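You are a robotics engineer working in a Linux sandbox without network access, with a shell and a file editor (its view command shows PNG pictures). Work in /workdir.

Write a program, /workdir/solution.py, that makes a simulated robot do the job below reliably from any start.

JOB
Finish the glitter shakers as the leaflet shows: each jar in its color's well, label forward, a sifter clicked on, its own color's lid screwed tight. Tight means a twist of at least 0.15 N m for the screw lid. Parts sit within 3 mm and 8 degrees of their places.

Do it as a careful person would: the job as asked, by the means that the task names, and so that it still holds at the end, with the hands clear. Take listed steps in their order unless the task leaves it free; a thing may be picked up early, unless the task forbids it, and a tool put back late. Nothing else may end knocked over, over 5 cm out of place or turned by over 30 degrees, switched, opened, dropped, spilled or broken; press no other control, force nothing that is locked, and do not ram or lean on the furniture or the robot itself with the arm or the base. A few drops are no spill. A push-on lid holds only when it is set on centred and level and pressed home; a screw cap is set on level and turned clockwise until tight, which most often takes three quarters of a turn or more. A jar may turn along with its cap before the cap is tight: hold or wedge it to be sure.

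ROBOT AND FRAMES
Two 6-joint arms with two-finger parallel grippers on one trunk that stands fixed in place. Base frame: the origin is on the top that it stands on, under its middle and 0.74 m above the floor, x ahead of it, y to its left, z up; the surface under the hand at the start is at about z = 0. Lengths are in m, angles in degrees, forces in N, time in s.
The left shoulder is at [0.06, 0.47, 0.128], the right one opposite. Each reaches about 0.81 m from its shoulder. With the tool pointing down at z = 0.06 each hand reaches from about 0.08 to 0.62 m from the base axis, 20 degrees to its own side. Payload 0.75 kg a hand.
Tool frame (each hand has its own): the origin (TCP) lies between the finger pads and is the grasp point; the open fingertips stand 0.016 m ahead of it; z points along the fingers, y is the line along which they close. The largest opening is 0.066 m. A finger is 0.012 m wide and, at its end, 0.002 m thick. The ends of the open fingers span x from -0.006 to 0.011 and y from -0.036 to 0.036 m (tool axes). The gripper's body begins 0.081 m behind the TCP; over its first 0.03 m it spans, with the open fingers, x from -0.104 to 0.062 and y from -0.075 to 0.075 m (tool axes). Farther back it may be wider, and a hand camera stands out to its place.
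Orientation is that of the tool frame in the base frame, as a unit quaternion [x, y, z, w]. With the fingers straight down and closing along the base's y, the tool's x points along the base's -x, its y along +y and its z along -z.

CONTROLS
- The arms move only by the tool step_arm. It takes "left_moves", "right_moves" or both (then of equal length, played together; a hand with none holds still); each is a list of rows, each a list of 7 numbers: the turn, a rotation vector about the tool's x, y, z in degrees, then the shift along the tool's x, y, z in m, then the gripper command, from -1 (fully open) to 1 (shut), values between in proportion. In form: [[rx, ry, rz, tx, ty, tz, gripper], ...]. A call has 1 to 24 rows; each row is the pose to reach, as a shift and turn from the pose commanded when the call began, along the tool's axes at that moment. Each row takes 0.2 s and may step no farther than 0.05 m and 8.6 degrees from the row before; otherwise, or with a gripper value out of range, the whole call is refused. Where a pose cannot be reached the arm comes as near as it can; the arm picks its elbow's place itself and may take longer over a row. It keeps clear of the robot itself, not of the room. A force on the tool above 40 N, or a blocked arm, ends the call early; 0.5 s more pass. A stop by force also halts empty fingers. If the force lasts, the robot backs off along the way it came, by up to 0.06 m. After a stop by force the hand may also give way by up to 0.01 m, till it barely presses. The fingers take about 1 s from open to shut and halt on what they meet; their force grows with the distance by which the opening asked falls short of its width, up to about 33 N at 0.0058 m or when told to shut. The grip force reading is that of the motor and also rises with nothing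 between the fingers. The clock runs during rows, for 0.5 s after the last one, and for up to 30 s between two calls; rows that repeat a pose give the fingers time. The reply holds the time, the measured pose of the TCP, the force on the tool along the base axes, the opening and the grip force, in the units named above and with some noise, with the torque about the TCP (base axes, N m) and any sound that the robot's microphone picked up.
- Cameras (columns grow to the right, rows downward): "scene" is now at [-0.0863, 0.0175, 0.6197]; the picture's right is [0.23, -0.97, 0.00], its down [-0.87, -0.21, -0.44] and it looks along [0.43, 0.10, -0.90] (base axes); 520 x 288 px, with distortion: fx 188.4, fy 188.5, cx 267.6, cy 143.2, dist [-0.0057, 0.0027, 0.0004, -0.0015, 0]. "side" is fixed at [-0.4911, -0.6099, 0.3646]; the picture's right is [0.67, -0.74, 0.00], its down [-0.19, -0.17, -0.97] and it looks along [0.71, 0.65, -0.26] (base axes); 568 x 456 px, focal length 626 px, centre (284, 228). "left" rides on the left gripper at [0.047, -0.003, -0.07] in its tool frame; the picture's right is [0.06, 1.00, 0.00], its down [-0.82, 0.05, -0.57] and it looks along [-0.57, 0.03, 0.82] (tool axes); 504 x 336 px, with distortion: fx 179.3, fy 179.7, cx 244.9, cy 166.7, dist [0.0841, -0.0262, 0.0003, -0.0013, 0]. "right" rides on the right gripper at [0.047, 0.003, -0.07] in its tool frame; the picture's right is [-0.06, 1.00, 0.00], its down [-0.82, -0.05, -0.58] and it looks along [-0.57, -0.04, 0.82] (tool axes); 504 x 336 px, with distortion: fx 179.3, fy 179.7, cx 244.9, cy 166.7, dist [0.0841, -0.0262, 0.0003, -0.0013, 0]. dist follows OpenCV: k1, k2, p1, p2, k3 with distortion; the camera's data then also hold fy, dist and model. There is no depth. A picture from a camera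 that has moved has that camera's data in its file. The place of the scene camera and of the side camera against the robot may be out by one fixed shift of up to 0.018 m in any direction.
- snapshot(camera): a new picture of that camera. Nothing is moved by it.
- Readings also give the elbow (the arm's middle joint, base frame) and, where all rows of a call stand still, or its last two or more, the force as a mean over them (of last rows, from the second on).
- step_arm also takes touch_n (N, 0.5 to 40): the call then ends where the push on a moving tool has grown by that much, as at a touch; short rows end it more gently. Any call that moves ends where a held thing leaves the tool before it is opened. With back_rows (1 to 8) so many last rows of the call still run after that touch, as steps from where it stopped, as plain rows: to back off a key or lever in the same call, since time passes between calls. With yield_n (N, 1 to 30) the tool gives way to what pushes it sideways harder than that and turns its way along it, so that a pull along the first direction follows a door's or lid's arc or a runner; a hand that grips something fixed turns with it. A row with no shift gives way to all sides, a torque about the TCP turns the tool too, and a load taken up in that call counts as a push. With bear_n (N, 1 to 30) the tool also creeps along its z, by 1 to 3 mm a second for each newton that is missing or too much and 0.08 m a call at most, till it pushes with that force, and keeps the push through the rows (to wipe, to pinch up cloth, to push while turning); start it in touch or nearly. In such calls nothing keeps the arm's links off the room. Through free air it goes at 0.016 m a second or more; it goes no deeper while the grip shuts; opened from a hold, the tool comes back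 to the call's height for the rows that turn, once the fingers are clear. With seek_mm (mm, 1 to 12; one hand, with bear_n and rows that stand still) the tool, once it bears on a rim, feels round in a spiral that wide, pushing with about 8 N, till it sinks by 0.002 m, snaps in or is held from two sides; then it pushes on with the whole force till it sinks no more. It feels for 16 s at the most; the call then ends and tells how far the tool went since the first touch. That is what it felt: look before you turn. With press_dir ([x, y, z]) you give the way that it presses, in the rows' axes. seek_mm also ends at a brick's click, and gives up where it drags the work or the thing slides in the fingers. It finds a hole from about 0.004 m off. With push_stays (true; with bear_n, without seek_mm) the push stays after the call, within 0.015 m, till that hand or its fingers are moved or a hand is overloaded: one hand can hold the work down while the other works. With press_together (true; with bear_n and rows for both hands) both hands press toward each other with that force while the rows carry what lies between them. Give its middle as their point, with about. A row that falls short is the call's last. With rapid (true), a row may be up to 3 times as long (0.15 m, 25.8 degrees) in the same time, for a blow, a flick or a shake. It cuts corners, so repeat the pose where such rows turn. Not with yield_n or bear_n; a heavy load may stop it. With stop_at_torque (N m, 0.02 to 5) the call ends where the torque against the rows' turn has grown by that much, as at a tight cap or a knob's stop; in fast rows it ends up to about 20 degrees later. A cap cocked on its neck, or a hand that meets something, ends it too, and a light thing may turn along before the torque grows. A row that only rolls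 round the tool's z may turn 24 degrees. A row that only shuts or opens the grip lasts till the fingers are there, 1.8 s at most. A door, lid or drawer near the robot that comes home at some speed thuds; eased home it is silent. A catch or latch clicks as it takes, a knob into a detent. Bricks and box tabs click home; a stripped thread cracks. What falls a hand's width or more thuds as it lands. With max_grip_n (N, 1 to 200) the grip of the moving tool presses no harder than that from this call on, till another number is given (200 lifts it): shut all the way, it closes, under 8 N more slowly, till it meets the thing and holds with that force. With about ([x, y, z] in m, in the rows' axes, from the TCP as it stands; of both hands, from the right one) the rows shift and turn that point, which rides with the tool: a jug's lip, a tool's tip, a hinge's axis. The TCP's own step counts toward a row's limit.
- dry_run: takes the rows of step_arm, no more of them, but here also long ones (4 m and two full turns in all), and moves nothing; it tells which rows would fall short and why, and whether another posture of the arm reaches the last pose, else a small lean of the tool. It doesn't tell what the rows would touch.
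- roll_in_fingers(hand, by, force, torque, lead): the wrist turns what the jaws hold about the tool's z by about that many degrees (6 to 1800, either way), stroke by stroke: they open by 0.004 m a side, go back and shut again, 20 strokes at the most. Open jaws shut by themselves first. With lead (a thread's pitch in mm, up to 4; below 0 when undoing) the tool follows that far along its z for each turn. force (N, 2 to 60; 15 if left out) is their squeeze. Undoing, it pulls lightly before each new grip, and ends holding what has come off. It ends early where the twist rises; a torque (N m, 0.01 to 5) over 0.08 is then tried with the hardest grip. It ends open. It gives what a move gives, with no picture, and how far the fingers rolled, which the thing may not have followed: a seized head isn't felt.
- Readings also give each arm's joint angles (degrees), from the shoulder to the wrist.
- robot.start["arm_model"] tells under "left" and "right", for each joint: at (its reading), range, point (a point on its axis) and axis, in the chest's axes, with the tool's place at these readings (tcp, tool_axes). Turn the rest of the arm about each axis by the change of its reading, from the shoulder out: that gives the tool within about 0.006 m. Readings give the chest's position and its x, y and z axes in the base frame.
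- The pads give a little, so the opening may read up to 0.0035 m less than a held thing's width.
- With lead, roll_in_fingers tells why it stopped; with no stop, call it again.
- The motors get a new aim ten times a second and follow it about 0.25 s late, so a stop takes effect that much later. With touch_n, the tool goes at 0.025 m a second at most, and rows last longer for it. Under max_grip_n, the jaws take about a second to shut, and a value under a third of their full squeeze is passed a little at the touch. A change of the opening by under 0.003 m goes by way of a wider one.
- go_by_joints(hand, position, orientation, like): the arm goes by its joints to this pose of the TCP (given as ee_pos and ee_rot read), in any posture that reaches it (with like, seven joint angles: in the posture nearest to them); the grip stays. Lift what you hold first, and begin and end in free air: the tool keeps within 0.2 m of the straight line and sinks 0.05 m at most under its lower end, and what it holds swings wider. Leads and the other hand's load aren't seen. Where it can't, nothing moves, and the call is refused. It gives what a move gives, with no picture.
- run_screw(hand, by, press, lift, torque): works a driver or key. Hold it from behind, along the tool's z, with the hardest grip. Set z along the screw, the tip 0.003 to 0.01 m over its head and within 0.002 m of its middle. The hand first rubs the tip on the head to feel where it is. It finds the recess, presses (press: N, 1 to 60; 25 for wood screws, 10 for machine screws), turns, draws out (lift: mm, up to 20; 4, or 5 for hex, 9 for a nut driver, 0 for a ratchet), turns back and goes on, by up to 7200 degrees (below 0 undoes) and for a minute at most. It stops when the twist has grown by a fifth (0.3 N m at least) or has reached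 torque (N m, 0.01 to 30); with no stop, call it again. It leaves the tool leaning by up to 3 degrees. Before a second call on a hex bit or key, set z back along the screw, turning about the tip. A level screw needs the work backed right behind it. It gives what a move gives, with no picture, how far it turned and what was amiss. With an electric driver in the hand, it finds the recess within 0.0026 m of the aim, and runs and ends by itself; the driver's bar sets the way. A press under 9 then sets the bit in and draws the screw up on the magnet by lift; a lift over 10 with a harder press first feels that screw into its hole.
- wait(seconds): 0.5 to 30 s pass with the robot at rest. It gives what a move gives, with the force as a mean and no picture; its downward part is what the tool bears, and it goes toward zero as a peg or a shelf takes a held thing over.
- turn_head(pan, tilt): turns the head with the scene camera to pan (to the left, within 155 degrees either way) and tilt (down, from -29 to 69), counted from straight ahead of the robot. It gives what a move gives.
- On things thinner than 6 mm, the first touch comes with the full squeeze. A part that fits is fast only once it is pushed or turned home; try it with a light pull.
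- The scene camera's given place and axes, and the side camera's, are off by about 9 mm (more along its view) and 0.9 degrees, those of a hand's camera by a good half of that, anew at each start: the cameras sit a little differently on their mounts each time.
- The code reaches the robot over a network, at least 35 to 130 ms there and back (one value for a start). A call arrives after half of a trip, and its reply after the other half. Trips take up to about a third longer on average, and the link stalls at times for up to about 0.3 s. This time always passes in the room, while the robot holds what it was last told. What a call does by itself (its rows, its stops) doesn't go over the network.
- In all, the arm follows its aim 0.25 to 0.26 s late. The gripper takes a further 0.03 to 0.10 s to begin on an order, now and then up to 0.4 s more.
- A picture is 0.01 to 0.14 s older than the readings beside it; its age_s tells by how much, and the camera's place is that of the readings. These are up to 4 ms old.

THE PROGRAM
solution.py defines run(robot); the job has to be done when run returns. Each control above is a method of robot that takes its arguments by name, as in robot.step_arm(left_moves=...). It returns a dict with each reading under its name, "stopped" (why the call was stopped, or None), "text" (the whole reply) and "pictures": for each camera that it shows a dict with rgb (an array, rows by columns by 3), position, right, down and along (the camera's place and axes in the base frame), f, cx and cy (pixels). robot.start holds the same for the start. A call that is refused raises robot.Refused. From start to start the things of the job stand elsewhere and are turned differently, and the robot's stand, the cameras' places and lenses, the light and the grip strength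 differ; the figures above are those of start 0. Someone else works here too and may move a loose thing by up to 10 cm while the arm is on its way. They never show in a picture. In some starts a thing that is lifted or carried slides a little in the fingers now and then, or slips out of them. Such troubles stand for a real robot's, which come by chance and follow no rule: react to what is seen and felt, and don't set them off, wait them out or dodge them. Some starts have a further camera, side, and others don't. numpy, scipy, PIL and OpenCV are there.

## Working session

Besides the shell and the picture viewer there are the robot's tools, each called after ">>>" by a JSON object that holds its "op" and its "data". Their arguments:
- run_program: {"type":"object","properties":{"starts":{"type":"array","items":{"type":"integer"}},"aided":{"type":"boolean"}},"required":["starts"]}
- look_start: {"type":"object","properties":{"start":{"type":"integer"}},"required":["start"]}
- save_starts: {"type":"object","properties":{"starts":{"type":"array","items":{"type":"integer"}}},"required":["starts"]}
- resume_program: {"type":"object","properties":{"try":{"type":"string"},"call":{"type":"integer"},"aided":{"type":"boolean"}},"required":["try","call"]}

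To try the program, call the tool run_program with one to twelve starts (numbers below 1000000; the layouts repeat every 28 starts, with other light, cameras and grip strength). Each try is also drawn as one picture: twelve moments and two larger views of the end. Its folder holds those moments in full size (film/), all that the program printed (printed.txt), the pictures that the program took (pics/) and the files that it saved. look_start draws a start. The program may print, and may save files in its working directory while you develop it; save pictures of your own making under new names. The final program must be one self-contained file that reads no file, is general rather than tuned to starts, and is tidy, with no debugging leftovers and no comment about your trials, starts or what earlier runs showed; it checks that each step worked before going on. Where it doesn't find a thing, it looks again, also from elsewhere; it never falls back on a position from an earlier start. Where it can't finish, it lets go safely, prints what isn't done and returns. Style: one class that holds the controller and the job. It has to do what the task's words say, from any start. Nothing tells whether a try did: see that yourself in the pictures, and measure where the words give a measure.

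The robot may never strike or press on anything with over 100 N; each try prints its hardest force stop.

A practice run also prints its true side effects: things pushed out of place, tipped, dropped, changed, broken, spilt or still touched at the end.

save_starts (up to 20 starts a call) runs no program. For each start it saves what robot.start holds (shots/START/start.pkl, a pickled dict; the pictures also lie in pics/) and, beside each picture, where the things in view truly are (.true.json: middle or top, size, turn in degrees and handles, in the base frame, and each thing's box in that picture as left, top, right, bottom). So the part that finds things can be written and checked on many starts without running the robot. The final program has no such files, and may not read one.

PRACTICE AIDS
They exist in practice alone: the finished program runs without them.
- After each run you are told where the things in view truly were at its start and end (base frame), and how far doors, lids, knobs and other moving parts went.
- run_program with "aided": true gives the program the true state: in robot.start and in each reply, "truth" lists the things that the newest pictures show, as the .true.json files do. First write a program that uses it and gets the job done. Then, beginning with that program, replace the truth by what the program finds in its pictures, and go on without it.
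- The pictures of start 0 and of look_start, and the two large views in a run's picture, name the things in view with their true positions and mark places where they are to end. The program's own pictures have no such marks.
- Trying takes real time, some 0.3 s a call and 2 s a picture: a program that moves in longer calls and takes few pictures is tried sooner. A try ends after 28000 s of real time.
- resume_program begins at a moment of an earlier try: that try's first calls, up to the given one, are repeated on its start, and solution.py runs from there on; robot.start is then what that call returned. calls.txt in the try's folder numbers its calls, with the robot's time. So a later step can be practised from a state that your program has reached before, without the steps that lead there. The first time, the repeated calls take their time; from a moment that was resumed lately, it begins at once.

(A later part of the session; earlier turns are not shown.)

```bash
cd /workdir && cat parts/p0*.py parts/p1*.py
```

```text
"""Finish the glitter shakers: jars into their wells, sifters clicked on, lids screwed tight.

The arms' readings and the cameras' mounts are a few millimetres and degrees off, so every
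picture also calibrates the robot: the outlines of known things are fitted to it, and one least
squares problem ties all these sightings, the places of the things and the robot's errors together.
Moves are planned against a model of the table and driven with the joints' friction allowed for.
"""
from collections import Counter
from itertools import product
from types import SimpleNamespace as Record

import cv2
import numpy as np
from scipy.optimize import linear_sum_assignment
from scipy.spatial.transform import Rotation

DEG = np.pi / 180
UP = np.array([0.0, 0.0, 1.0])
HANDS = ("left", "right")
OTHER = {"left": "right", "right": "left"}
SIDE = {"left": 1, "right": -1}

# The arms. Joints: swing, shoulder, elbow, forearm roll, wrist pitch, wrist roll. The robot keeps
# each hand out of a cylinder (radius, height) round that arm's base.
SHOULDER = {hand: np.array([0.06, 0.47 * SIDE[hand], 0.128]) for hand in HANDS}
LINKS = np.array([[0, 0, 0], [0.0595, 0, 0.3], [0, 0, 0.3], [0, 0, 0], [0, 0, 0], [0, 0, 0.2]])
JOINT_AXES = (2, 1, 1, 2, 1, 2)
JOINT_LOW = np.array([-170, -100, 23, -170, 10, -167]) * DEG
JOINT_HIGH = np.array([170, 67, 172, 170, 122, 167]) * DEG
BASE_GUARD = (0.112, 0.088)
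OPEN = 0.066
TIP = 0.016

# How far off each arm may be: joint zeros, sag of shoulder and elbow, base, camera place and turn.
ARM_DOUBT = np.r_[np.array([0.6, 0.6, 0.6, 2, 0.8, 3, 0.3, 0.3]) * DEG, [0.003] * 3, [0.005] * 3, [0.6 * DEG] * 3]
SCENE_DOUBT = np.r_[[0.01] * 3, [1 * DEG] * 3]
ERRORS_OF = {"left": slice(0, 17), "right": slice(17, 34), "scene": slice(34, 40)}

# The things. Each has its origin in the middle of its foot; labels face along its -y. The wells
# follow the caddy's x in the leaflet's order of colours.
COLOURS = ("pink", "white", "green", "purple")
KINDS = ("jar", "sifter", "lid")
UPRIGHT, ON_SIDE, UPSIDE_DOWN = 0, 1, 2
CADDY = np.array([0.15, 0.042, 0.038])
WELL_HALF = 0.0219
WELL_PITCH = 0.072
WELL_FLOOR = 0.01
WELL_DEPTH = CADDY[2] - WELL_FLOOR
JAR_HALF = 0.0202
JAR_SHOULDER = 0.070
NECK_RADIUS = 0.019
HEIGHT = {"jar": 0.087, "sifter": 0.0098, "lid": 0.021}
RADIUS = {"jar": 0.0149, "sifter": 0.0179, "lid": 0.0215}
SEAT_HEIGHT = {"jar": 0.0, "sifter": 0.079, "lid": 0.071}
SHEET = np.array([[0.21, -0.094, 0.003], [0.21, 0.05, 0.265]])
TRAYS = ((0.1, 0.145), (0.1, 0.1))
TRAY_FLOOR = 0.004
TRAY_RIM = 0.01

# The twist at which a lid is left, well over the 0.15 N m asked for, the least turn that its
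# thread takes, and how far it sinks for each radian.
TIGHT = 0.25
LEAST_TURN = 200 * DEG
LEAD = 0.003 / (2 * np.pi)

# How they look: tints against the table's, a label's tint against its jar's, the heights of its three
# lines of print and of the gaps round them, and the least merit with which an outline has to fit
# when the part stands or lies.
TINT = {"pink": [0.47, 0.17], "white": [0.1, 0.02], "green": [-0.35, -0.13], "purple": [0.3, 0.45]}
LABEL_TINT = {"pink": [-0.3, -0.22], "white": [0.045, -0.078], "green": [0.4, 0.0], "purple": [-0.08, -0.4]}
PRINT_HEIGHTS = np.array([32.5, 37.5, 42.5, 47, 51, 54.5, 58.5]) / 1000
LEAST_MERIT = {"jar": (0.35, 0.4), "sifter": (0.54, 0.44), "lid": (0.54, 0.5)}

# How each kind of part is held: its width, what the fingers read on it, the point of the tool that lies
# on its axis, that point's height over its foot (and a higher one, to clear a rim), how far past the
# axis leaning fingers reach, and how far over its grip the hand takes a look. A lying jar may also be
# taken near its foot, or by its upper side alone.
WIDTH = {"jar": 2 * JAR_HALF, "sifter": 2 * RADIUS["sifter"], "lid": 2 * RADIUS["lid"]}
GRIPPED = {"jar": 0.0403, "sifter": 0.0345, "lid": 0.0411}
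GRIP_POINT = {"jar": [0.002, 0, 0.004], "sifter": [0.004, 0, TIP], "lid": [0.001, 0, TIP]}
GRIP_HEIGHTS = {"jar": [0.054, 0.061], "sifter": [0.0025, 0.007], "lid": [0.005, 0.011]}
GRIP_DEPTH = {"jar": 0.0, "sifter": 0.005, "lid": 0.005}
HOVER = {"jar": 0.06, "sifter": 0.035, "lid": 0.04}
LYING_JAR_GRIPS = [(0.054, -0.021), (0.061, -0.021), (0.022, -0.021)]

# How far the fingers may lean from a part's axis when it stands, lies or is upside down: first the leans
# that let it be turned upright by a quarter, then those that only move it. The shift from a part's seat
# at which the hand's camera sees that seat past the part.
PITCHES = (((0, 10, 18, 26, 34, 42, -12, -22, -32, -42),),
           ((35, 42, 48, 55, -35, -42), (90, 75, 105, 120, -90, -75, -105, -120)),
           ((132, 138, -132, -138), (180, 165, 150, -165, -150)))
PEEK = {"jar": [-0.03, 0, -0.1], "sifter": [-0.03, 0, -0.05], "lid": [-0.03, 0, -0.05]}

# Where a part is tried, in the tool's axes from where it seems to belong, until it goes in or over.
PROBES = np.array([[0, 0, 0], [2, 0, 0], [-2, 0, 0], [1, 1.7, 0], [-1, -1.7, 0], [1, -1.7, 0], [-1, 1.7, 0]]) / 1000

# Views of the table for each hand: degrees inward round its shoulder, radius, degrees of wrist turn.
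PARKED = (-70, 0.3, 0)
SWEEP = ((-18, 0.34, 90), (-15, 0.26, 125), (0, 0.38, 125), (3, 0.34, 90), (25, 0.34, 90), (50, 0.34, 90),
         (72, 0.34, 90), (90, 0.2, 125), (76, 0.38, 0), (105, 0.2, -90), (120, 0.26, -90), (80, 0.35, -90),
         (55, 0.36, -90), (50, 0.43, 0), (30, 0.48, -45), (30, 0.36, -90), (22, 0.43, 0), (5, 0.36, -90))
TABLE = np.array([[-0.1, -0.64], [0.74, 0.66]])


# ---------------------------------------------------------------------------------------------
# Geometry and kinematics


def turn(axis, angle):
    """Rotation matrices about the x, y or z axis (0, 1, 2), for one angle or an array of them."""
    angle = np.asarray(angle, float)
    i, j = (axis + 1) % 3, (axis + 2) % 3
    out = np.zeros(angle.shape + (3, 3))
    out[..., axis, axis] = 1
    out[..., i, i] = out[..., j, j] = np.cos(angle)
    out[..., j, i] = np.sin(angle)
    out[..., i, j] = -np.sin(angle)
    return out


def rotation(vector):
    return Rotation.from_rotvec(vector).as_matrix()


def rotation_vector(matrix):
    return Rotation.from_matrix(matrix).as_rotvec()


def transposed(matrix):
    return np.swapaxes(matrix, -1, -2)


def apply(matrix, vector):
    return (matrix @ np.asarray(vector, float)[..., None])[..., 0]


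def norm(vector):
    return np.linalg.norm(vector, axis=-1)


def wrap(angle, period=2 * np.pi):
    return (angle + period / 2) % period - period / 2


def heading(angle):
    return np.stack([np.cos(angle), np.sin(angle), np.zeros_like(angle)], -1)


def bearing(vector):
    return np.arctan2(vector[..., 1], vector[..., 0])


def downward(yaw, pitch=0.0):
    """Tool axes with the fingers down and the camera looking along yaw; pitch leans them that way."""
    return turn(2, yaw) @ turn(1, np.pi - np.asarray(pitch))


def yaw_of(tool):
    return wrap(bearing(tool[..., 1]) - np.pi / 2)


def forward(joints):
    """Place and axes of the tool, and a point and the axis of each joint, from the shoulder."""
    axes, place = np.eye(3), np.zeros(joints.shape[:-1] + (3,))
    points, lines = [], []
    for k, axis in enumerate(JOINT_AXES):
        axes = axes @ turn(axis, joints[..., k])
        points.append(place)
        lines.append(axes[..., axis])
        place = place + axes @ LINKS[k]
    return place, axes, np.stack(points, -2), np.stack(lines, -2)


def inverse(place, axes):
    """Joint angles, elbow up, for a tool pose given from the shoulder."""
    wrist = place - apply(axes, LINKS[5])
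    upper, fore = norm(LINKS[1]), norm(LINKS[2])
    crank = np.arctan2(LINKS[1, 0], LINKS[1, 2])
    bend = np.arccos(np.clip((norm(wrist) ** 2 - upper**2 - fore**2) / (2 * upper * fore), -1, 1))
    lean = np.arctan2(norm(wrist[..., :2]), wrist[..., 2])
    shoulder = lean - crank - np.arctan2(fore * np.sin(bend), upper + fore * np.cos(bend))
    rest = transposed(turn(2, bearing(wrist)) @ turn(1, shoulder + bend + crank)) @ axes
    return np.stack([bearing(wrist), shoulder, bend + crank, bearing(rest[..., 2]),
                     np.arccos(np.clip(rest[..., 2, 2], -1, 1)), np.arctan2(rest[..., 2, 1], -rest[..., 2, 0])], -1)


def levers(joints):
    """How far the arm's weight hangs out from the shoulder and from the elbow, each up to about 1."""
    elbow = np.sin(joints[..., 1] + joints[..., 2])
    return np.stack([0.6 * np.sin(joints[..., 1] + 0.2) + 0.45 * elbow, elbow], -1)


def joint_errors(joints, errors):
    out = np.zeros_like(joints) + errors[:6]
    out[..., 1:3] += levers(joints) * errors[6:8]
    return out


def swing(start, goal, centre, step):
    """Poses from one to another, swinging round the shoulder, so the wrist never rolls past its end."""
    ends = []
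    for place, axes in (start, goal):
        out, yaw = place - centre, yaw_of(axes)
        ends.append(np.r_[bearing(out), norm(out[:2]), out[2], wrap(yaw - bearing(out)),
                          rotation_vector(downward(yaw).T @ axes)])
    change = ends[1] - ends[0]
    length = norm([change[0] * max(ends[0][1], ends[1][1]), change[1], change[2]])
    angle = norm([change[0] + change[3], *change[4:]])
    count = int(np.ceil(max(length / step, angle / min(7 * DEG, step * 5), 1)))
    way = ends[0] + change * np.arange(1, count + 1)[:, None] / count
    places = centre + heading(way[:, 0]) * way[:, 1:2] + UP * way[:, 2:3]
    return places, downward(way[:, 0] + way[:, 3]) @ rotation(way[:, 4:])


def station(hand, inward, radius, wrist, height):
    """A pose over the table, fingers down, given in degrees round that hand's shoulder."""
    toward = -SIDE[hand] * inward * DEG
    return SHOULDER[hand] * [1, 1, 0] + heading(toward) * radius + UP * height, downward(toward - SIDE[hand] * wrist * DEG)


def upright(yaw, tip=UPRIGHT):
    """A thing's axes: tipped by quarter turns toward its x, then turned by its yaw."""
    return turn(2, yaw) @ turn(1, tip * np.pi / 2)


def hold_for(kind, tool, height, depth=0.0):
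    """A part's place and axes in the frame of a tool with these axes that grips it at that height and depth."""
    return GRIP_POINT[kind] - np.array([depth * tool[0, 2], 0, height]) @ tool, tool.T


def tool_for(hold, place, axes):
    """The pose of the tool when the part that it so holds has that place and those axes."""
    tool = axes @ transposed(hold[1])
    return place - apply(tool, hold[0]), tool


def solid(centre, axes, half, rounding=0.0):
    """A box whose upright edges are rounded; with no width of its own it is a cylinder."""
    return np.r_[centre, np.ravel(axes), half, rounding]


def cylinder(foot, radius, height):
    return solid(foot + UP * height / 2, np.eye(3), [0, 0, height / 2], radius)


def rod(start, end, radius):
    along = (end - start) / norm(end - start)
    axes = turn(2, bearing(along)) @ turn(1, np.arccos(along[2]))
    return solid((start + end) / 2, axes, [0, 0, norm(end - start) / 2], radius)


def distance_to(solids, points):
    """Distance from each point to the nearest of the solids, below zero inside one."""
    nearest = np.full(points.shape[:-1], np.inf)
    for body in solids:
        out = np.abs((points - body[:3]) @ body[3:12].reshape(3, 3)) - body[12:15]
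        x, y, z = out[..., 0], out[..., 1], out[..., 2]
        side = np.hypot(np.maximum(x, 0), np.maximum(y, 0)) + np.minimum(np.maximum(x, y), 0) - body[15]
        apart = np.hypot(np.maximum(side, 0), np.maximum(z, 0)) + np.minimum(np.maximum(side, z), 0)
        nearest = np.minimum(nearest, apart)
    return nearest


def near(solids, points, reach):
    """Those of the solids that may come within reach of any of the points."""
    low, high = points.reshape(-1, 3).min(0), points.reshape(-1, 3).max(0)
    return [body for body in solids if norm(np.clip(body[:3], low, high) - body[:3]) < norm(body[12:15]) + body[15] + reach]


def hand_balls(gap):
    """Balls (x, y, z, radius) in the tool frame that cover the fingers, the gripper and its cameras."""
    balls = []
    for side in (-1, 1):
        for rise in (0.0015, 0.008, 0.016, 0.027, 0.042, 0.06, 0.08):
            taper = min(rise, 0.06)
            radius = 0.0012 + 0.27 * taper
            front, back = 0.0102 + 0.17 * taper - radius, -0.0025 - 0.35 * taper + radius
            for x in np.linspace(back, front, 3 if rise < 0.02 else 2):
                balls.append([x, side * (gap / 2 + radius), TIP - rise, radius])
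        balls += [[x, side * y, -0.1, 0.02] for x in (-0.018, 0.018) for y in (0.02, 0.057)]
        balls += [[-0.085, side * 0.01, -0.102, 0.022], [-0.085, side * 0.01, -0.125, 0.024]]
    balls += [[0.05, 0, -0.078, 0.014], [-0.05, 0, -0.125, 0.02], [0, 0, -0.14, 0.04], [0, 0, -0.2, 0.042]]
    return np.array(balls)


def part_balls(kind):
    """Balls that cover a carried part, in its own frame."""
    if kind == "jar":
        return np.array([[x, y, z, 0.007] for x in (-0.0142, 0.0142) for y in (-0.0142, 0.0142)
                         for z in (0.007, 0.025, 0.045, 0.063)] + [[0, 0, 0.072, 0.017]])
    rim = heading(np.arange(8) * np.pi / 4) * (RADIUS[kind] - 0.005)
    return np.array([[x, y, z, 0.005] for x, y, _ in rim for z in (0.005, HEIGHT[kind] - 0.005)])


def axes_of(thing):
    return upright(thing.yaw, thing.tip)


def middle_of(thing):
    return thing.place + axes_of(thing)[:, 2] * HEIGHT[thing.kind] / 2


def resting(kind, tip, spot, yaw, colour=None):
    """A part that rests with its middle over that spot."""
    part = Record(kind=kind, tip=tip, yaw=yaw, colour=colour, place=np.zeros(3), seat=None)
    rise = WIDTH[kind] / 2 if tip == ON_SIDE else HEIGHT[kind] / 2
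    part.place = spot + UP * rise - middle_of(part)
    return part


def part_solids(kind, place, axes, margin=0.0):
    middle, half = place + axes[:, 2] * HEIGHT[kind] / 2, [0, 0, HEIGHT[kind] / 2]
    if kind != "jar":
        return [solid(middle, axes, half, RADIUS[kind] + margin)]
    body = [JAR_HALF - 0.003, JAR_HALF - 0.003, JAR_SHOULDER / 2]
    return [solid(place + axes[:, 2] * body[2], axes, body, 0.003 + margin), solid(middle, axes, half, NECK_RADIUS + margin)]


def solids_of(thing):
    axes = axes_of(thing)
    if thing.kind == "caddy":
        return [solid(thing.place + UP * CADDY[2] / 2, axes, CADDY * [1, 1, 0.5])]
    if thing.kind == "tray":
        x, y = np.array(thing.half) - 0.002
        rims = [([side * x, 0], [0.002, y]) for side in (-1, 1)] + [([0, side * y], [x, 0.002]) for side in (-1, 1)]
        return [solid(thing.place + axes @ [*at, TRAY_RIM / 2], axes, [*half, TRAY_RIM / 2]) for at, half in rims]
    if thing.kind == "leaflet":
        (half, front, _), rise = SHEET[0], SHEET[1] - SHEET[0]
        sheet = solid(thing.place + axes @ (SHEET.mean(0) * [0, 1, 1]), axes @ turn(0, -np.arctan2(*rise[1:])),
                      [half, 0.003, norm(rise) / 2])
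        return [sheet, solid(thing.place, axes, [half, -front, 0.003]),
                solid(thing.place + axes @ [0, 0.05, 0.1], axes, [half, 0.045, 0.1])]
    return part_solids(thing.kind, thing.place, axes)


def footprint(thing):
    return solid(thing.place, axes_of(thing), [*thing.half, 0.05])


def robot_solids():
    """The camera post and the arms' bases."""
    out = [cylinder(np.zeros(3), 0.048, 0.06), rod(np.array([0, 0, 0.05]), np.array([-0.14, 0, 0.6]), 0.025)]
    for shoulder in SHOULDER.values():
        foot = shoulder * [1, 1, 0]
        out += [cylinder(foot, 0.105, 0.01), cylinder(foot, 0.072, 0.08), cylinder(foot, 0.05, 0.17)]
    return out
```

```bash
cd /workdir && cat parts/p2*.py parts/p3*.py
```

```text
# ---------------------------------------------------------------------------------------------
# Pictures and outlines. An outline is an array of points, each with the direction of its edge.


REVERSED = np.array([1, 1, 1, -1, -1, -1])


def make_view(name, picture):
    """A picture with its camera's data and a map of the directions of its edges."""
    rgb = np.asarray(picture["rgb"], np.float32)
    axes = Rotation.from_matrix(np.array([picture["right"], picture["down"], picture["along"]]).T).as_matrix()
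    place = np.array(picture["position"], float)
    view = Record(name=name, smooth=cv2.GaussianBlur(rgb, (0, 0), 0.6), place=place, axes=axes,
                  focal=np.array([picture["f"], picture.get("fy", picture["f"])]),
                  centre=np.array([picture["cx"], picture["cy"]]) - 0.25,
                  dist=np.array(picture.get("dist", np.zeros(5)), float), clear=np.ones(rgb.shape[:2], bool))
    view.grain = edge_directions(view.smooth)
    colours = view.smooth[::4, ::4].reshape(-1, 3)
    view.cast = np.median(tint(colours[colours.min(1) > np.percentile(colours.min(1), 70)]), 0)
    return view


def edge_directions(image, faint=0.12):
    """Per pixel, the doubled angle of the colour gradient as a vector: about 1 long on a clear edge."""
    level = np.log(image + 20)
    across, down = cv2.Sobel(level, cv2.CV_32F, 1, 0), cv2.Sobel(level, cv2.CV_32F, 0, 1)
    xx, xy, yy = (across * across).sum(2), (across * down).sum(2), (down * down).sum(2)
    return np.dstack([xx - yy, 2 * xy]) / (xx + yy + faint)[..., None]


def doubled(normals):
    x, y = normals[..., 0], normals[..., 1]
    return np.stack([x * x - y * y, 2 * x * y], -1)


def project(view, points):
    """Pixels of points in the base frame; those behind the camera or far aside land off the picture."""
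    local = (points - view.place) @ view.axes
    depth = np.maximum(local[..., 2], 1e-4)
    x, y = local[..., 0] / depth, local[..., 1] / depth
    k1, k2, p1, p2, k3 = view.dist
    r2 = np.minimum(x * x + y * y, 3.0)
    gain = 1 + r2 * (k1 + r2 * (k2 + r2 * k3))
    bent = np.stack([x * gain + 2 * p1 * x * y + p2 * (r2 + 2 * x * x),
                     y * gain + 2 * p2 * x * y + p1 * (r2 + 2 * y * y)], -1)
    return np.where(local[..., 2:] > 0.005, np.clip(bent * view.focal + view.centre, -3000, 3000), -3000)


def sample(image, pixels):
    """The image's values at pixels (any array of column, row), between pixel centres as well."""
    flat = pixels.reshape(-1, 2).astype(np.float32)
    padded = np.zeros((len(flat) // 1024 * 1024 + 1024, 2), np.float32)
    padded[:len(flat)] = flat
    out = cv2.remap(image, padded.reshape(-1, 1024, 2), None, cv2.INTER_LINEAR, borderMode=cv2.BORDER_REPLICATE)
    channels = 1 if image.ndim == 2 else image.shape[2]
    return out.reshape(-1, channels)[:len(flat)].reshape(pixels.shape[:-1] + image.shape[2:])


def in_picture(view, pixels):
    rows, columns = view.clear.shape
    u, v = np.round(pixels[..., 0]).astype(int), np.round(pixels[..., 1]).astype(int)
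    inside = (u > 2) & (u < columns - 3) & (v > 2) & (v < rows - 3)
    return inside & view.clear[np.clip(v, 0, rows - 1), np.clip(u, 0, columns - 1)]


def hidden(eye, points, solids):
    """Which points have one of the solids between them and the eye."""
    out = np.zeros(points.shape[:-1], bool)
    for body in near(solids, np.vstack([points.reshape(-1, 3), eye]), 0):
        axes = body[3:12].reshape(3, 3)
        start, ray = (points - body[:3]) @ axes, (eye - points) @ axes + 1e-9
        half = body[12:15] + [body[15], body[15], 0]
        low, high = (-half - start) / ray, (half - start) / ray
        enter = np.maximum(np.minimum(low, high).max(-1), 0)
        leave = np.minimum(np.maximum(low, high).min(-1), 1)
        through = leave > enter + 1e-3
        if not body[12]:
            closest = -(start[..., :2] * ray[..., :2]).sum(-1) / (ray[..., :2] ** 2).sum(-1)
            through &= norm(start[..., :2] + np.clip(closest, enter, leave)[..., None] * ray[..., :2]) < body[15]
        out |= through
    return out


def line(start, end, step, margin=0.08):
    start, end = np.array(start, float), np.array(end, float)
    share = np.linspace(margin, 1 - margin, max(3, int(norm(end - start) / step)))[:, None]
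    return np.c_[start + (end - start) * share, np.tile((end - start) / norm(end - start), (len(share), 1))]


def loop(corners, step):
    return np.vstack([line(a, b, step) for a, b in zip(corners, np.roll(corners, -1, 0))])


def rectangle(half_x, half_y, z, step, x=0.0):
    return loop([[x - half_x, -half_y, z], [x + half_x, -half_y, z], [x + half_x, half_y, z], [x - half_x, half_y, z]],
                step)


def ring(radius, z, count=36):
    angles = np.arange(count) * 2 * np.pi / count
    return np.c_[heading(angles) * radius + UP * z, heading(angles + np.pi / 2)]


def well_offset(index):
    return np.array([WELL_PITCH * (index - 1.5), 0, 0])


def jar_body(eye):
    """The silhouette of a jar's body, a box with rounded edges, seen from eye (in the jar's frame)."""
    fillet, half = 0.003, np.array([JAR_HALF, JAR_HALF, JAR_SHOULDER / 2])
    middle, edges = UP * half[2], []
    for along, first, second in (np.roll(np.eye(3), k, 0) for k in range(3)):
        for a, b in ((first, second), (first, -second), (-first, second), (-first, -second)):
            if ((eye - middle) @ a > half @ first) != ((eye - middle) @ b > half @ second):
                edge = line(middle + (a + b - along) * (half - fillet), middle + (a + b + along) * (half - fillet), 0.005)
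                normal = np.cross(along, eye - edge[:, :3])
                sign = np.sign(normal @ (a + b))[:, None]
                edges.append(np.c_[edge[:, :3] + fillet * sign * normal / norm(normal)[:, None], edge[:, 3:] * sign])
    body = np.vstack(edges)
    return body[~hidden(eye, body[:, :3], [cylinder(UP * JAR_SHOULDER, NECK_RADIUS + 0.001, 0.017)])]


def drum(eye, radius, height):
    """The silhouette of a cylinder: an arc of each end, and the two sides that join them."""
    ends = [ring(radius, 0) * REVERSED, ring(radius, height)]
    edges = [end[(end[:, :2] @ eye[:2] > radius**2) != beyond] for end, beyond in zip(ends, (eye[2] < 0, eye[2] > height))]
    for side in (-1, 1) if norm(eye[:2]) > radius else ():
        foot = radius * heading(bearing(eye) + side * np.arccos(radius / norm(eye[:2])))
        edges.append(line(*[foot, foot + UP * height][::-side], 0.003))
    return np.vstack(edges)


def silhouette(kind, eye):
    """A part's silhouette in its own frame, seen from eye in that frame; of a jar, with its mouth."""
    if kind != "jar":
        return drum(eye, RADIUS[kind], HEIGHT[kind])
    mouth = ring(RADIUS["jar"], HEIGHT["jar"])
    return np.vstack([mouth[(mouth[:, :2] @ eye[:2] > 0) | (eye[2] > HEIGHT["jar"])], jar_body(eye)])


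def outline(thing, eye):
    """The edges by which a thing is known, in its own frame, seen from eye in that frame."""
    if thing.kind == "caddy":
        wells = [rectangle(WELL_HALF, WELL_HALF, CADDY[2], 0.006, well_offset(k)[0]) * REVERSED
                 for k in range(4)]
        return np.vstack([rectangle(*CADDY, 0.007)] + wells)
    if thing.kind == "tray":
        edges = rectangle(*thing.half, TRAY_RIM - 0.0005, 0.012)
        edges[np.cross(eye - edges[:, :3], edges[:, 3:])[:, 2] > 0, 2] = 0.003
        return edges
    if thing.kind == "leaflet":
        foot, top = SHEET
        return loop([foot * [-1, 1, 1], foot, top, top * [-1, 1, 1]], 0.012)
    if thing.kind == "jar":
        return silhouette("jar", eye)
    radius, height = RADIUS[thing.kind], HEIGHT[thing.kind]
    if thing.tip == ON_SIDE:
        face = ring(radius, height if eye[2] > 0 else 0)
        crease = (face[:, :2] @ eye[:2] > radius**2) & (abs(eye[2] - height / 2) > 0.02)
        return np.vstack([silhouette(thing.kind, eye), face[crease]])
    return ring(radius, height) if thing.tip == UPRIGHT else ring(radius, 0) * REVERSED


def finger_corners(gap, side, length):
    """A finger's silhouette in the tool frame: up its outer edge, its two tip corners, up its inner edge."""
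    outer, inner = np.array([0.0091, 0, 0.0161]), np.array([-0.0009, -0.0002, 0.0156])
    corners = np.array([outer + length * np.array([0.169, 0.54, -1]), outer,
                        inner, inner + length * np.array([-0.365, 0.102, -1])])
    return (corners + [0, gap / 2, 0]) * [1, side, 1]


def finger_outline(gap):
    corners = [finger_corners(gap, side, 0.02)[::side] for side in (-1, 1)]
    return np.vstack([line(a, b, 0.0018, 0.15) for finger in corners for a, b in zip(finger, finger[1:])])


def mask_fingers(view, tool, gap, margin):
    covered = np.zeros(view.clear.shape, np.uint8)
    rows, columns = covered.shape
    for side in (-1, 1):
        shape = project(view, finger_corners(gap, side, 0.05) @ tool[1].T + tool[0])
        inner = shape[3] + 3 * (shape[3] - shape[2])
        border = columns / 2 + side * columns
        shape = np.vstack([[border, shape[0, 1]], shape, inner, [border, 2 * rows]])
        cv2.fillPoly(covered, [np.round(shape).astype(np.int32)], 1)
    view.clear = cv2.dilate(covered, np.ones((2 * margin + 1,) * 2, np.uint8)) == 0


def drawn(view, edges, place, axes):
    """Where an outline at that pose lies in the picture: its points, pixels and their normals."""
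    points = apply(axes[..., None, :, :], edges[:, :3]) + place[..., None, :]
    pixels = project(view, points)
    along = project(view, points + 1e-4 * apply(axes[..., None, :, :], edges[:, 3:])) - pixels
    return points, pixels, along[..., ::-1] * [-1, 1] / (norm(along)[..., None] + 1e-12)


def agreement(view, edges, places, axes, blur):
    """How well the picture's edges follow an outline at each of many poses, from about 0 to 1."""
    grain = cv2.GaussianBlur(view.grain, (0, 0), blur) if blur else view.grain
    _, pixels, normals = drawn(view, edges, places, axes)
    return ((sample(grain, pixels) * doubled(normals)).sum(-1) * in_picture(view, pixels)).mean(-1)


def nearest_edges(view, pixels, normals, reach):
    """Along each normal, the offset of the clearest colour step within reach, and its strength."""
    steps = np.arange(-reach - 1, reach + 1.01, 0.5)
    across = pixels[:, None] + steps[:, None] * normals[:, None]
    along = normals[:, None, ::-1] * [-1, 1]
    profile = sum(sample(view.smooth, across + k * along) for k in (-1, 0, 1)) / 3
    slope = norm(profile[:, 2:] - profile[:, :-2])
    before, here, after = slope[:, :-2], slope[:, 1:-1], slope[:, 2:]
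    merit = np.where((here >= after) & (here > before), np.sqrt(here) * np.exp(-0.5 * (steps[2:-2] / reach) ** 2), 0)
    best = (np.arange(len(pixels)), merit.argmax(1))
    shift = (before - after)[best] / np.minimum((before - 2 * here + after)[best], -1e-6)
    return steps[2:-2][best[1]] + 0.25 * np.clip(shift, -1, 1), np.where(merit[best] > 0, here[best], 0)


def fit_outline(view, edges, place, axes, doubt, reaches=(3, 2, 1.5, 1.5)):
    """Move an outline onto the picture's edges, by about doubt (shift and turn) at most.

    Gives the pose, the share of the outline that found an edge, and what the picture alone says
    about the pose as weights and pull: a further change d costs d.weights.d - 2 pull.d.
    """
    stiffness = np.diag(1 / np.r_[doubt, 0.2] ** 2)
    moved = np.zeros(7)
    for reach in reaches:
        _, pixels, normals = drawn(view, edges, place, axes)
        offsets, strength = nearest_edges(view, pixels, normals, reach)
        targets = pixels + offsets[:, None] * normals
        trust = in_picture(view, pixels) * strength**2 / (strength**2 + 5**2)
        for _ in range(3):
            points = edges[:, :3] @ axes.T + place
            pixels = project(view, points)
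            misses = ((targets - pixels) * normals).sum(1) - moved[6]
            slopes = ((project(view, points + 1e-5 * np.eye(3)[:, None]) - pixels) * normals).sum(2).T / 1e-5
            slopes = np.c_[slopes, np.cross(points - place, slopes), np.ones(len(points))]
            weighted = slopes.T * trust / (1 + (misses / (0.4 * reach)) ** 2) ** 2 / 0.4**2
            weights, pull = weighted @ slopes, weighted @ misses
            step = np.linalg.solve(weights + stiffness, pull - stiffness @ moved)
            place, axes, moved = place + step[:3], rotation(step[3:6]) @ axes, moved + step
    pull = pull - weights @ step
    bloom = weights[:6, 6] / (weights[6, 6] + stiffness[6, 6])
    share = np.mean((np.abs(misses) < 0.8) & (trust > 0.35))
    return Record(place=place, axes=axes, share=share, merit=(share + agreement(view, edges, place, axes, 0)) / 2,
                  weights=weights[:6, :6] - np.outer(bloom, weights[6, :6]),
                  pull=pull[:6] - bloom * (pull[6] - stiffness[6, 6] * moved[6]))


def best_place(view, edges, place, axes, reach):
    """The place, up to reach aside on the same level, at which an outline fits best."""
    step = max(norm(place - view.place) / view.focal[0], reach / 14)
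    steps = step * np.arange(-np.ceil(reach / step), np.ceil(reach / step) + 1)
    shifts = np.stack(np.meshgrid(steps, steps, [0]), -1).reshape(-1, 3)
    merit = agreement(view, edges, place + shifts, axes, 0.7)
    return place + shifts[np.argmax(merit - 0.06 * (norm(shifts) / steps[-1]) ** 2)]


def tint(colours):
    """Red and blue against green, on a log scale: the same in bright and in dim light."""
    level = np.log(colours + 12)
    return level[..., [0, 2]] - level[..., 1:2]


# ---------------------------------------------------------------------------------------------
# Finding things. A picture is laid flat on a level grid, where outlines keep their size.


def level_grid(low, high, step):
    x, y = np.meshgrid(np.arange(low[0], high[0], step), np.arange(low[1], high[1], step), indexing="ij")
    return np.stack([x, y, np.zeros_like(x)], -1)


def laid_flat(view, points, screens=()):
    """The directions of the picture's edges at a level grid of points, and which of these it shows."""
    pixels = project(view, points)
    image = sample(view.smooth, pixels)
    seen = in_picture(view, pixels).astype(np.uint8)
    coarse = ~hidden(view.place, points[2::4, 2::4], screens)
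    seen &= cv2.resize(coarse.astype(np.uint8), seen.shape[::-1], interpolation=cv2.INTER_NEAREST)
    return edge_directions(image) * seen[..., None], seen.astype(np.float32)


def level_match(grain, seen, edges, yaw, step):
    """For a level outline centred on each cell: how well the edges follow it, and what share of it shows."""
    points, along = edges[:, :3] @ turn(2, yaw).T, edges[:, 3:] @ turn(2, yaw).T
    half = int(norm(points[:, :2]).max() / step) + 1
    cells = tuple((np.round(points[:, :2] / step).astype(int) + half).T)
    kernel = np.zeros((2 * half + 1, 2 * half + 1, 3), np.float32)
    np.add.at(kernel, cells, np.c_[doubled(along[:, :2] * [1, -1]), np.ones(len(edges))] / len(edges))
    sums = [cv2.filter2D(layer, -1, kernel[..., k], borderType=cv2.BORDER_CONSTANT)
            for k, layer in enumerate((grain[..., 0], grain[..., 1], seen))]
    return sums[0] + sums[1], sums[2]


def find_level(view, thing, yaws, middle, reach, taken=(), step=0.004):
    """The place within reach of a middle, and the yaw, at which the caddy or a tray fits best, and how well."""
    edges = outline(thing, None) if thing.kind == "caddy" else rectangle(*thing.half, TRAY_RIM / 2, 0.006)
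    border = reach + norm(thing.half)
    grid = level_grid(middle - border, middle + border, step)
    grain, seen = laid_flat(view, grid + UP * edges[0, 2])
    grain = cv2.GaussianBlur(grain, (0, 0), 0.8)
    allowed = (np.abs(grid[..., :2] - middle) <= reach).all(-1) & (distance_to(taken, grid) > 0.03)
    merit = np.array([level_match(grain, seen, edges, yaw, step)[0] * allowed for yaw in yaws])
    best = np.unravel_index(merit.argmax(), merit.shape)
    return grid[best[1:]], yaws[best[0]], merit[best]


def plan_of(kind, tip):
    """A part's outline from straight above, round its middle, and the yaws at which that differs."""
    if tip != ON_SIDE:
        return ring(RADIUS[kind], HEIGHT[kind], 72), np.zeros(1)
    if kind == "jar":
        middle = (JAR_SHOULDER - HEIGHT[kind]) / 2
        return rectangle(JAR_SHOULDER / 2, JAR_HALF, 1.6 * JAR_HALF, 0.002, middle), np.arange(0, 360, 15) * DEG
    return rectangle(HEIGHT[kind] / 2, RADIUS[kind], 1.4 * RADIUS[kind], 0.002), np.arange(0, 360, 20) * DEG


def likely_places(views, grid, kind, tip, screens, count):
    """The cells of a grid over which the views together best show such a part, each with a yaw."""
    edges, yaws = plan_of(kind, tip)
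    step, tops = grid[1, 0, 0] - grid[0, 0, 0], grid + UP * (edges[0, 2] + TRAY_FLOOR / 2)
    total, weights = np.zeros((2, len(yaws)) + grid.shape[:2], np.float32)
    for view in views:
        sharp = sharpness(view, tops)
        if sharp.any():
            window = tuple(slice(max(cells.min() - 4, 0), cells.max() + 5) for cells in np.nonzero(sharp))
            grain, seen = laid_flat(view, tops[window], screens)
            for k, yaw in enumerate(yaws):
                match, share = level_match(grain, seen, edges, yaw, step)
                weight = sharp[window] * (share > 0.5)
                total[k][window] += weight * cv2.dilate(match, np.ones((3, 3)))
                weights[k][window] += weight * share
    merits = total / (weights + 0.15)
    merit, found = cv2.GaussianBlur(merits.max(0), (0, 0), 1), []
    while len(found) < count and merit.max() > 0.25:
        best = np.unravel_index(merit.argmax(), merit.shape)
        found.append((grid[best], yaws[merits[:, best[0], best[1]].argmax()]))
        merit[norm(grid - grid[best]) < 0.016] = 0
    return found


def sharpness(view, points):
    """How much a view counts at these points of the table: 1 from close above, 0 from far or aslant."""
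    away = norm(points - view.place)
    size = away / view.focal[0] * np.sqrt(away / np.maximum(view.place[2] - points[..., 2], 0.01))
    return np.clip(0.002 / size, 0, 1) ** 3 * (size < (0.0035 if view.name in HANDS else 0.006))


def find_leaflet(view):
    """The place and yaw of the leaflet, which stands behind the work and faces the robot."""
    edges = outline(Record(kind="leaflet"), None)[::2]
    places = level_grid([0.44, -0.2], [0.74, 0.22], 0.008).reshape(-1, 3)
    yaws = np.arange(-105, -74, 3) * DEG
    merit = np.array([agreement(view, edges, places, turn(2, yaw), 1.5) for yaw in yaws])
    best = np.unravel_index(merit.argmax(), merit.shape)
    return places[best[1]], yaws[best[0]]


def find_wall(view, screens):
    """The wall at which the table ends, as a solid that stands a little proud of it."""
    edges = line([0, TABLE[0, 1], 0], [0, TABLE[1, 1], 0], 0.01)
    places, yaws = np.outer(np.arange(0.58, 0.82, 0.002), [1, 0, 0]), np.arange(-3, 3.1, 0.5) * DEG
    edges = edges[~hidden(view.place, edges[:, :3] + places.mean(0), screens)]
    merit = np.array([agreement(view, edges, places, turn(2, yaw), 0) for yaw in yaws])
    best = np.unravel_index(merit.argmax(), merit.shape)
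    return solid(places[best[1]] + [0.1, 0, 0.4], turn(2, yaws[best[0]]), [0.108, 1, 0.4])


def find_heaps(view, known):
    """Cylinders that cover the large coloured things, such as cloth, which are none of the known ones."""
    step = 0.005
    grid = level_grid(*TABLE, step) + UP * 0.025
    pixels = project(view, grid)
    coloured = norm(tint(sample(view.smooth, pixels)) - view.cast) > 0.25
    coloured &= in_picture(view, pixels) & ~hidden(view.place, grid, known) & (grid[..., 0] > 0)
    depth = step * cv2.distanceTransform(cv2.medianBlur(coloured.astype(np.uint8), 5), cv2.DIST_L2, 5)
    count, blobs = cv2.connectedComponents((depth > 0.015).astype(np.uint8))
    depth *= np.isin(blobs, [k for k in range(1, count) if depth[blobs == k].max() > 0.045])
    heaps = []
    while len(heaps) < 12 and depth.max() > 0:
        best = np.unravel_index(depth.argmax(), depth.shape)
        heaps.append(cylinder(grid[best] * [1, 1, 0], depth[best] + 0.01, min(0.025 + depth[best], 0.075)))
        depth[norm(grid - grid[best]) < depth[best]] = 0
    return heaps
```

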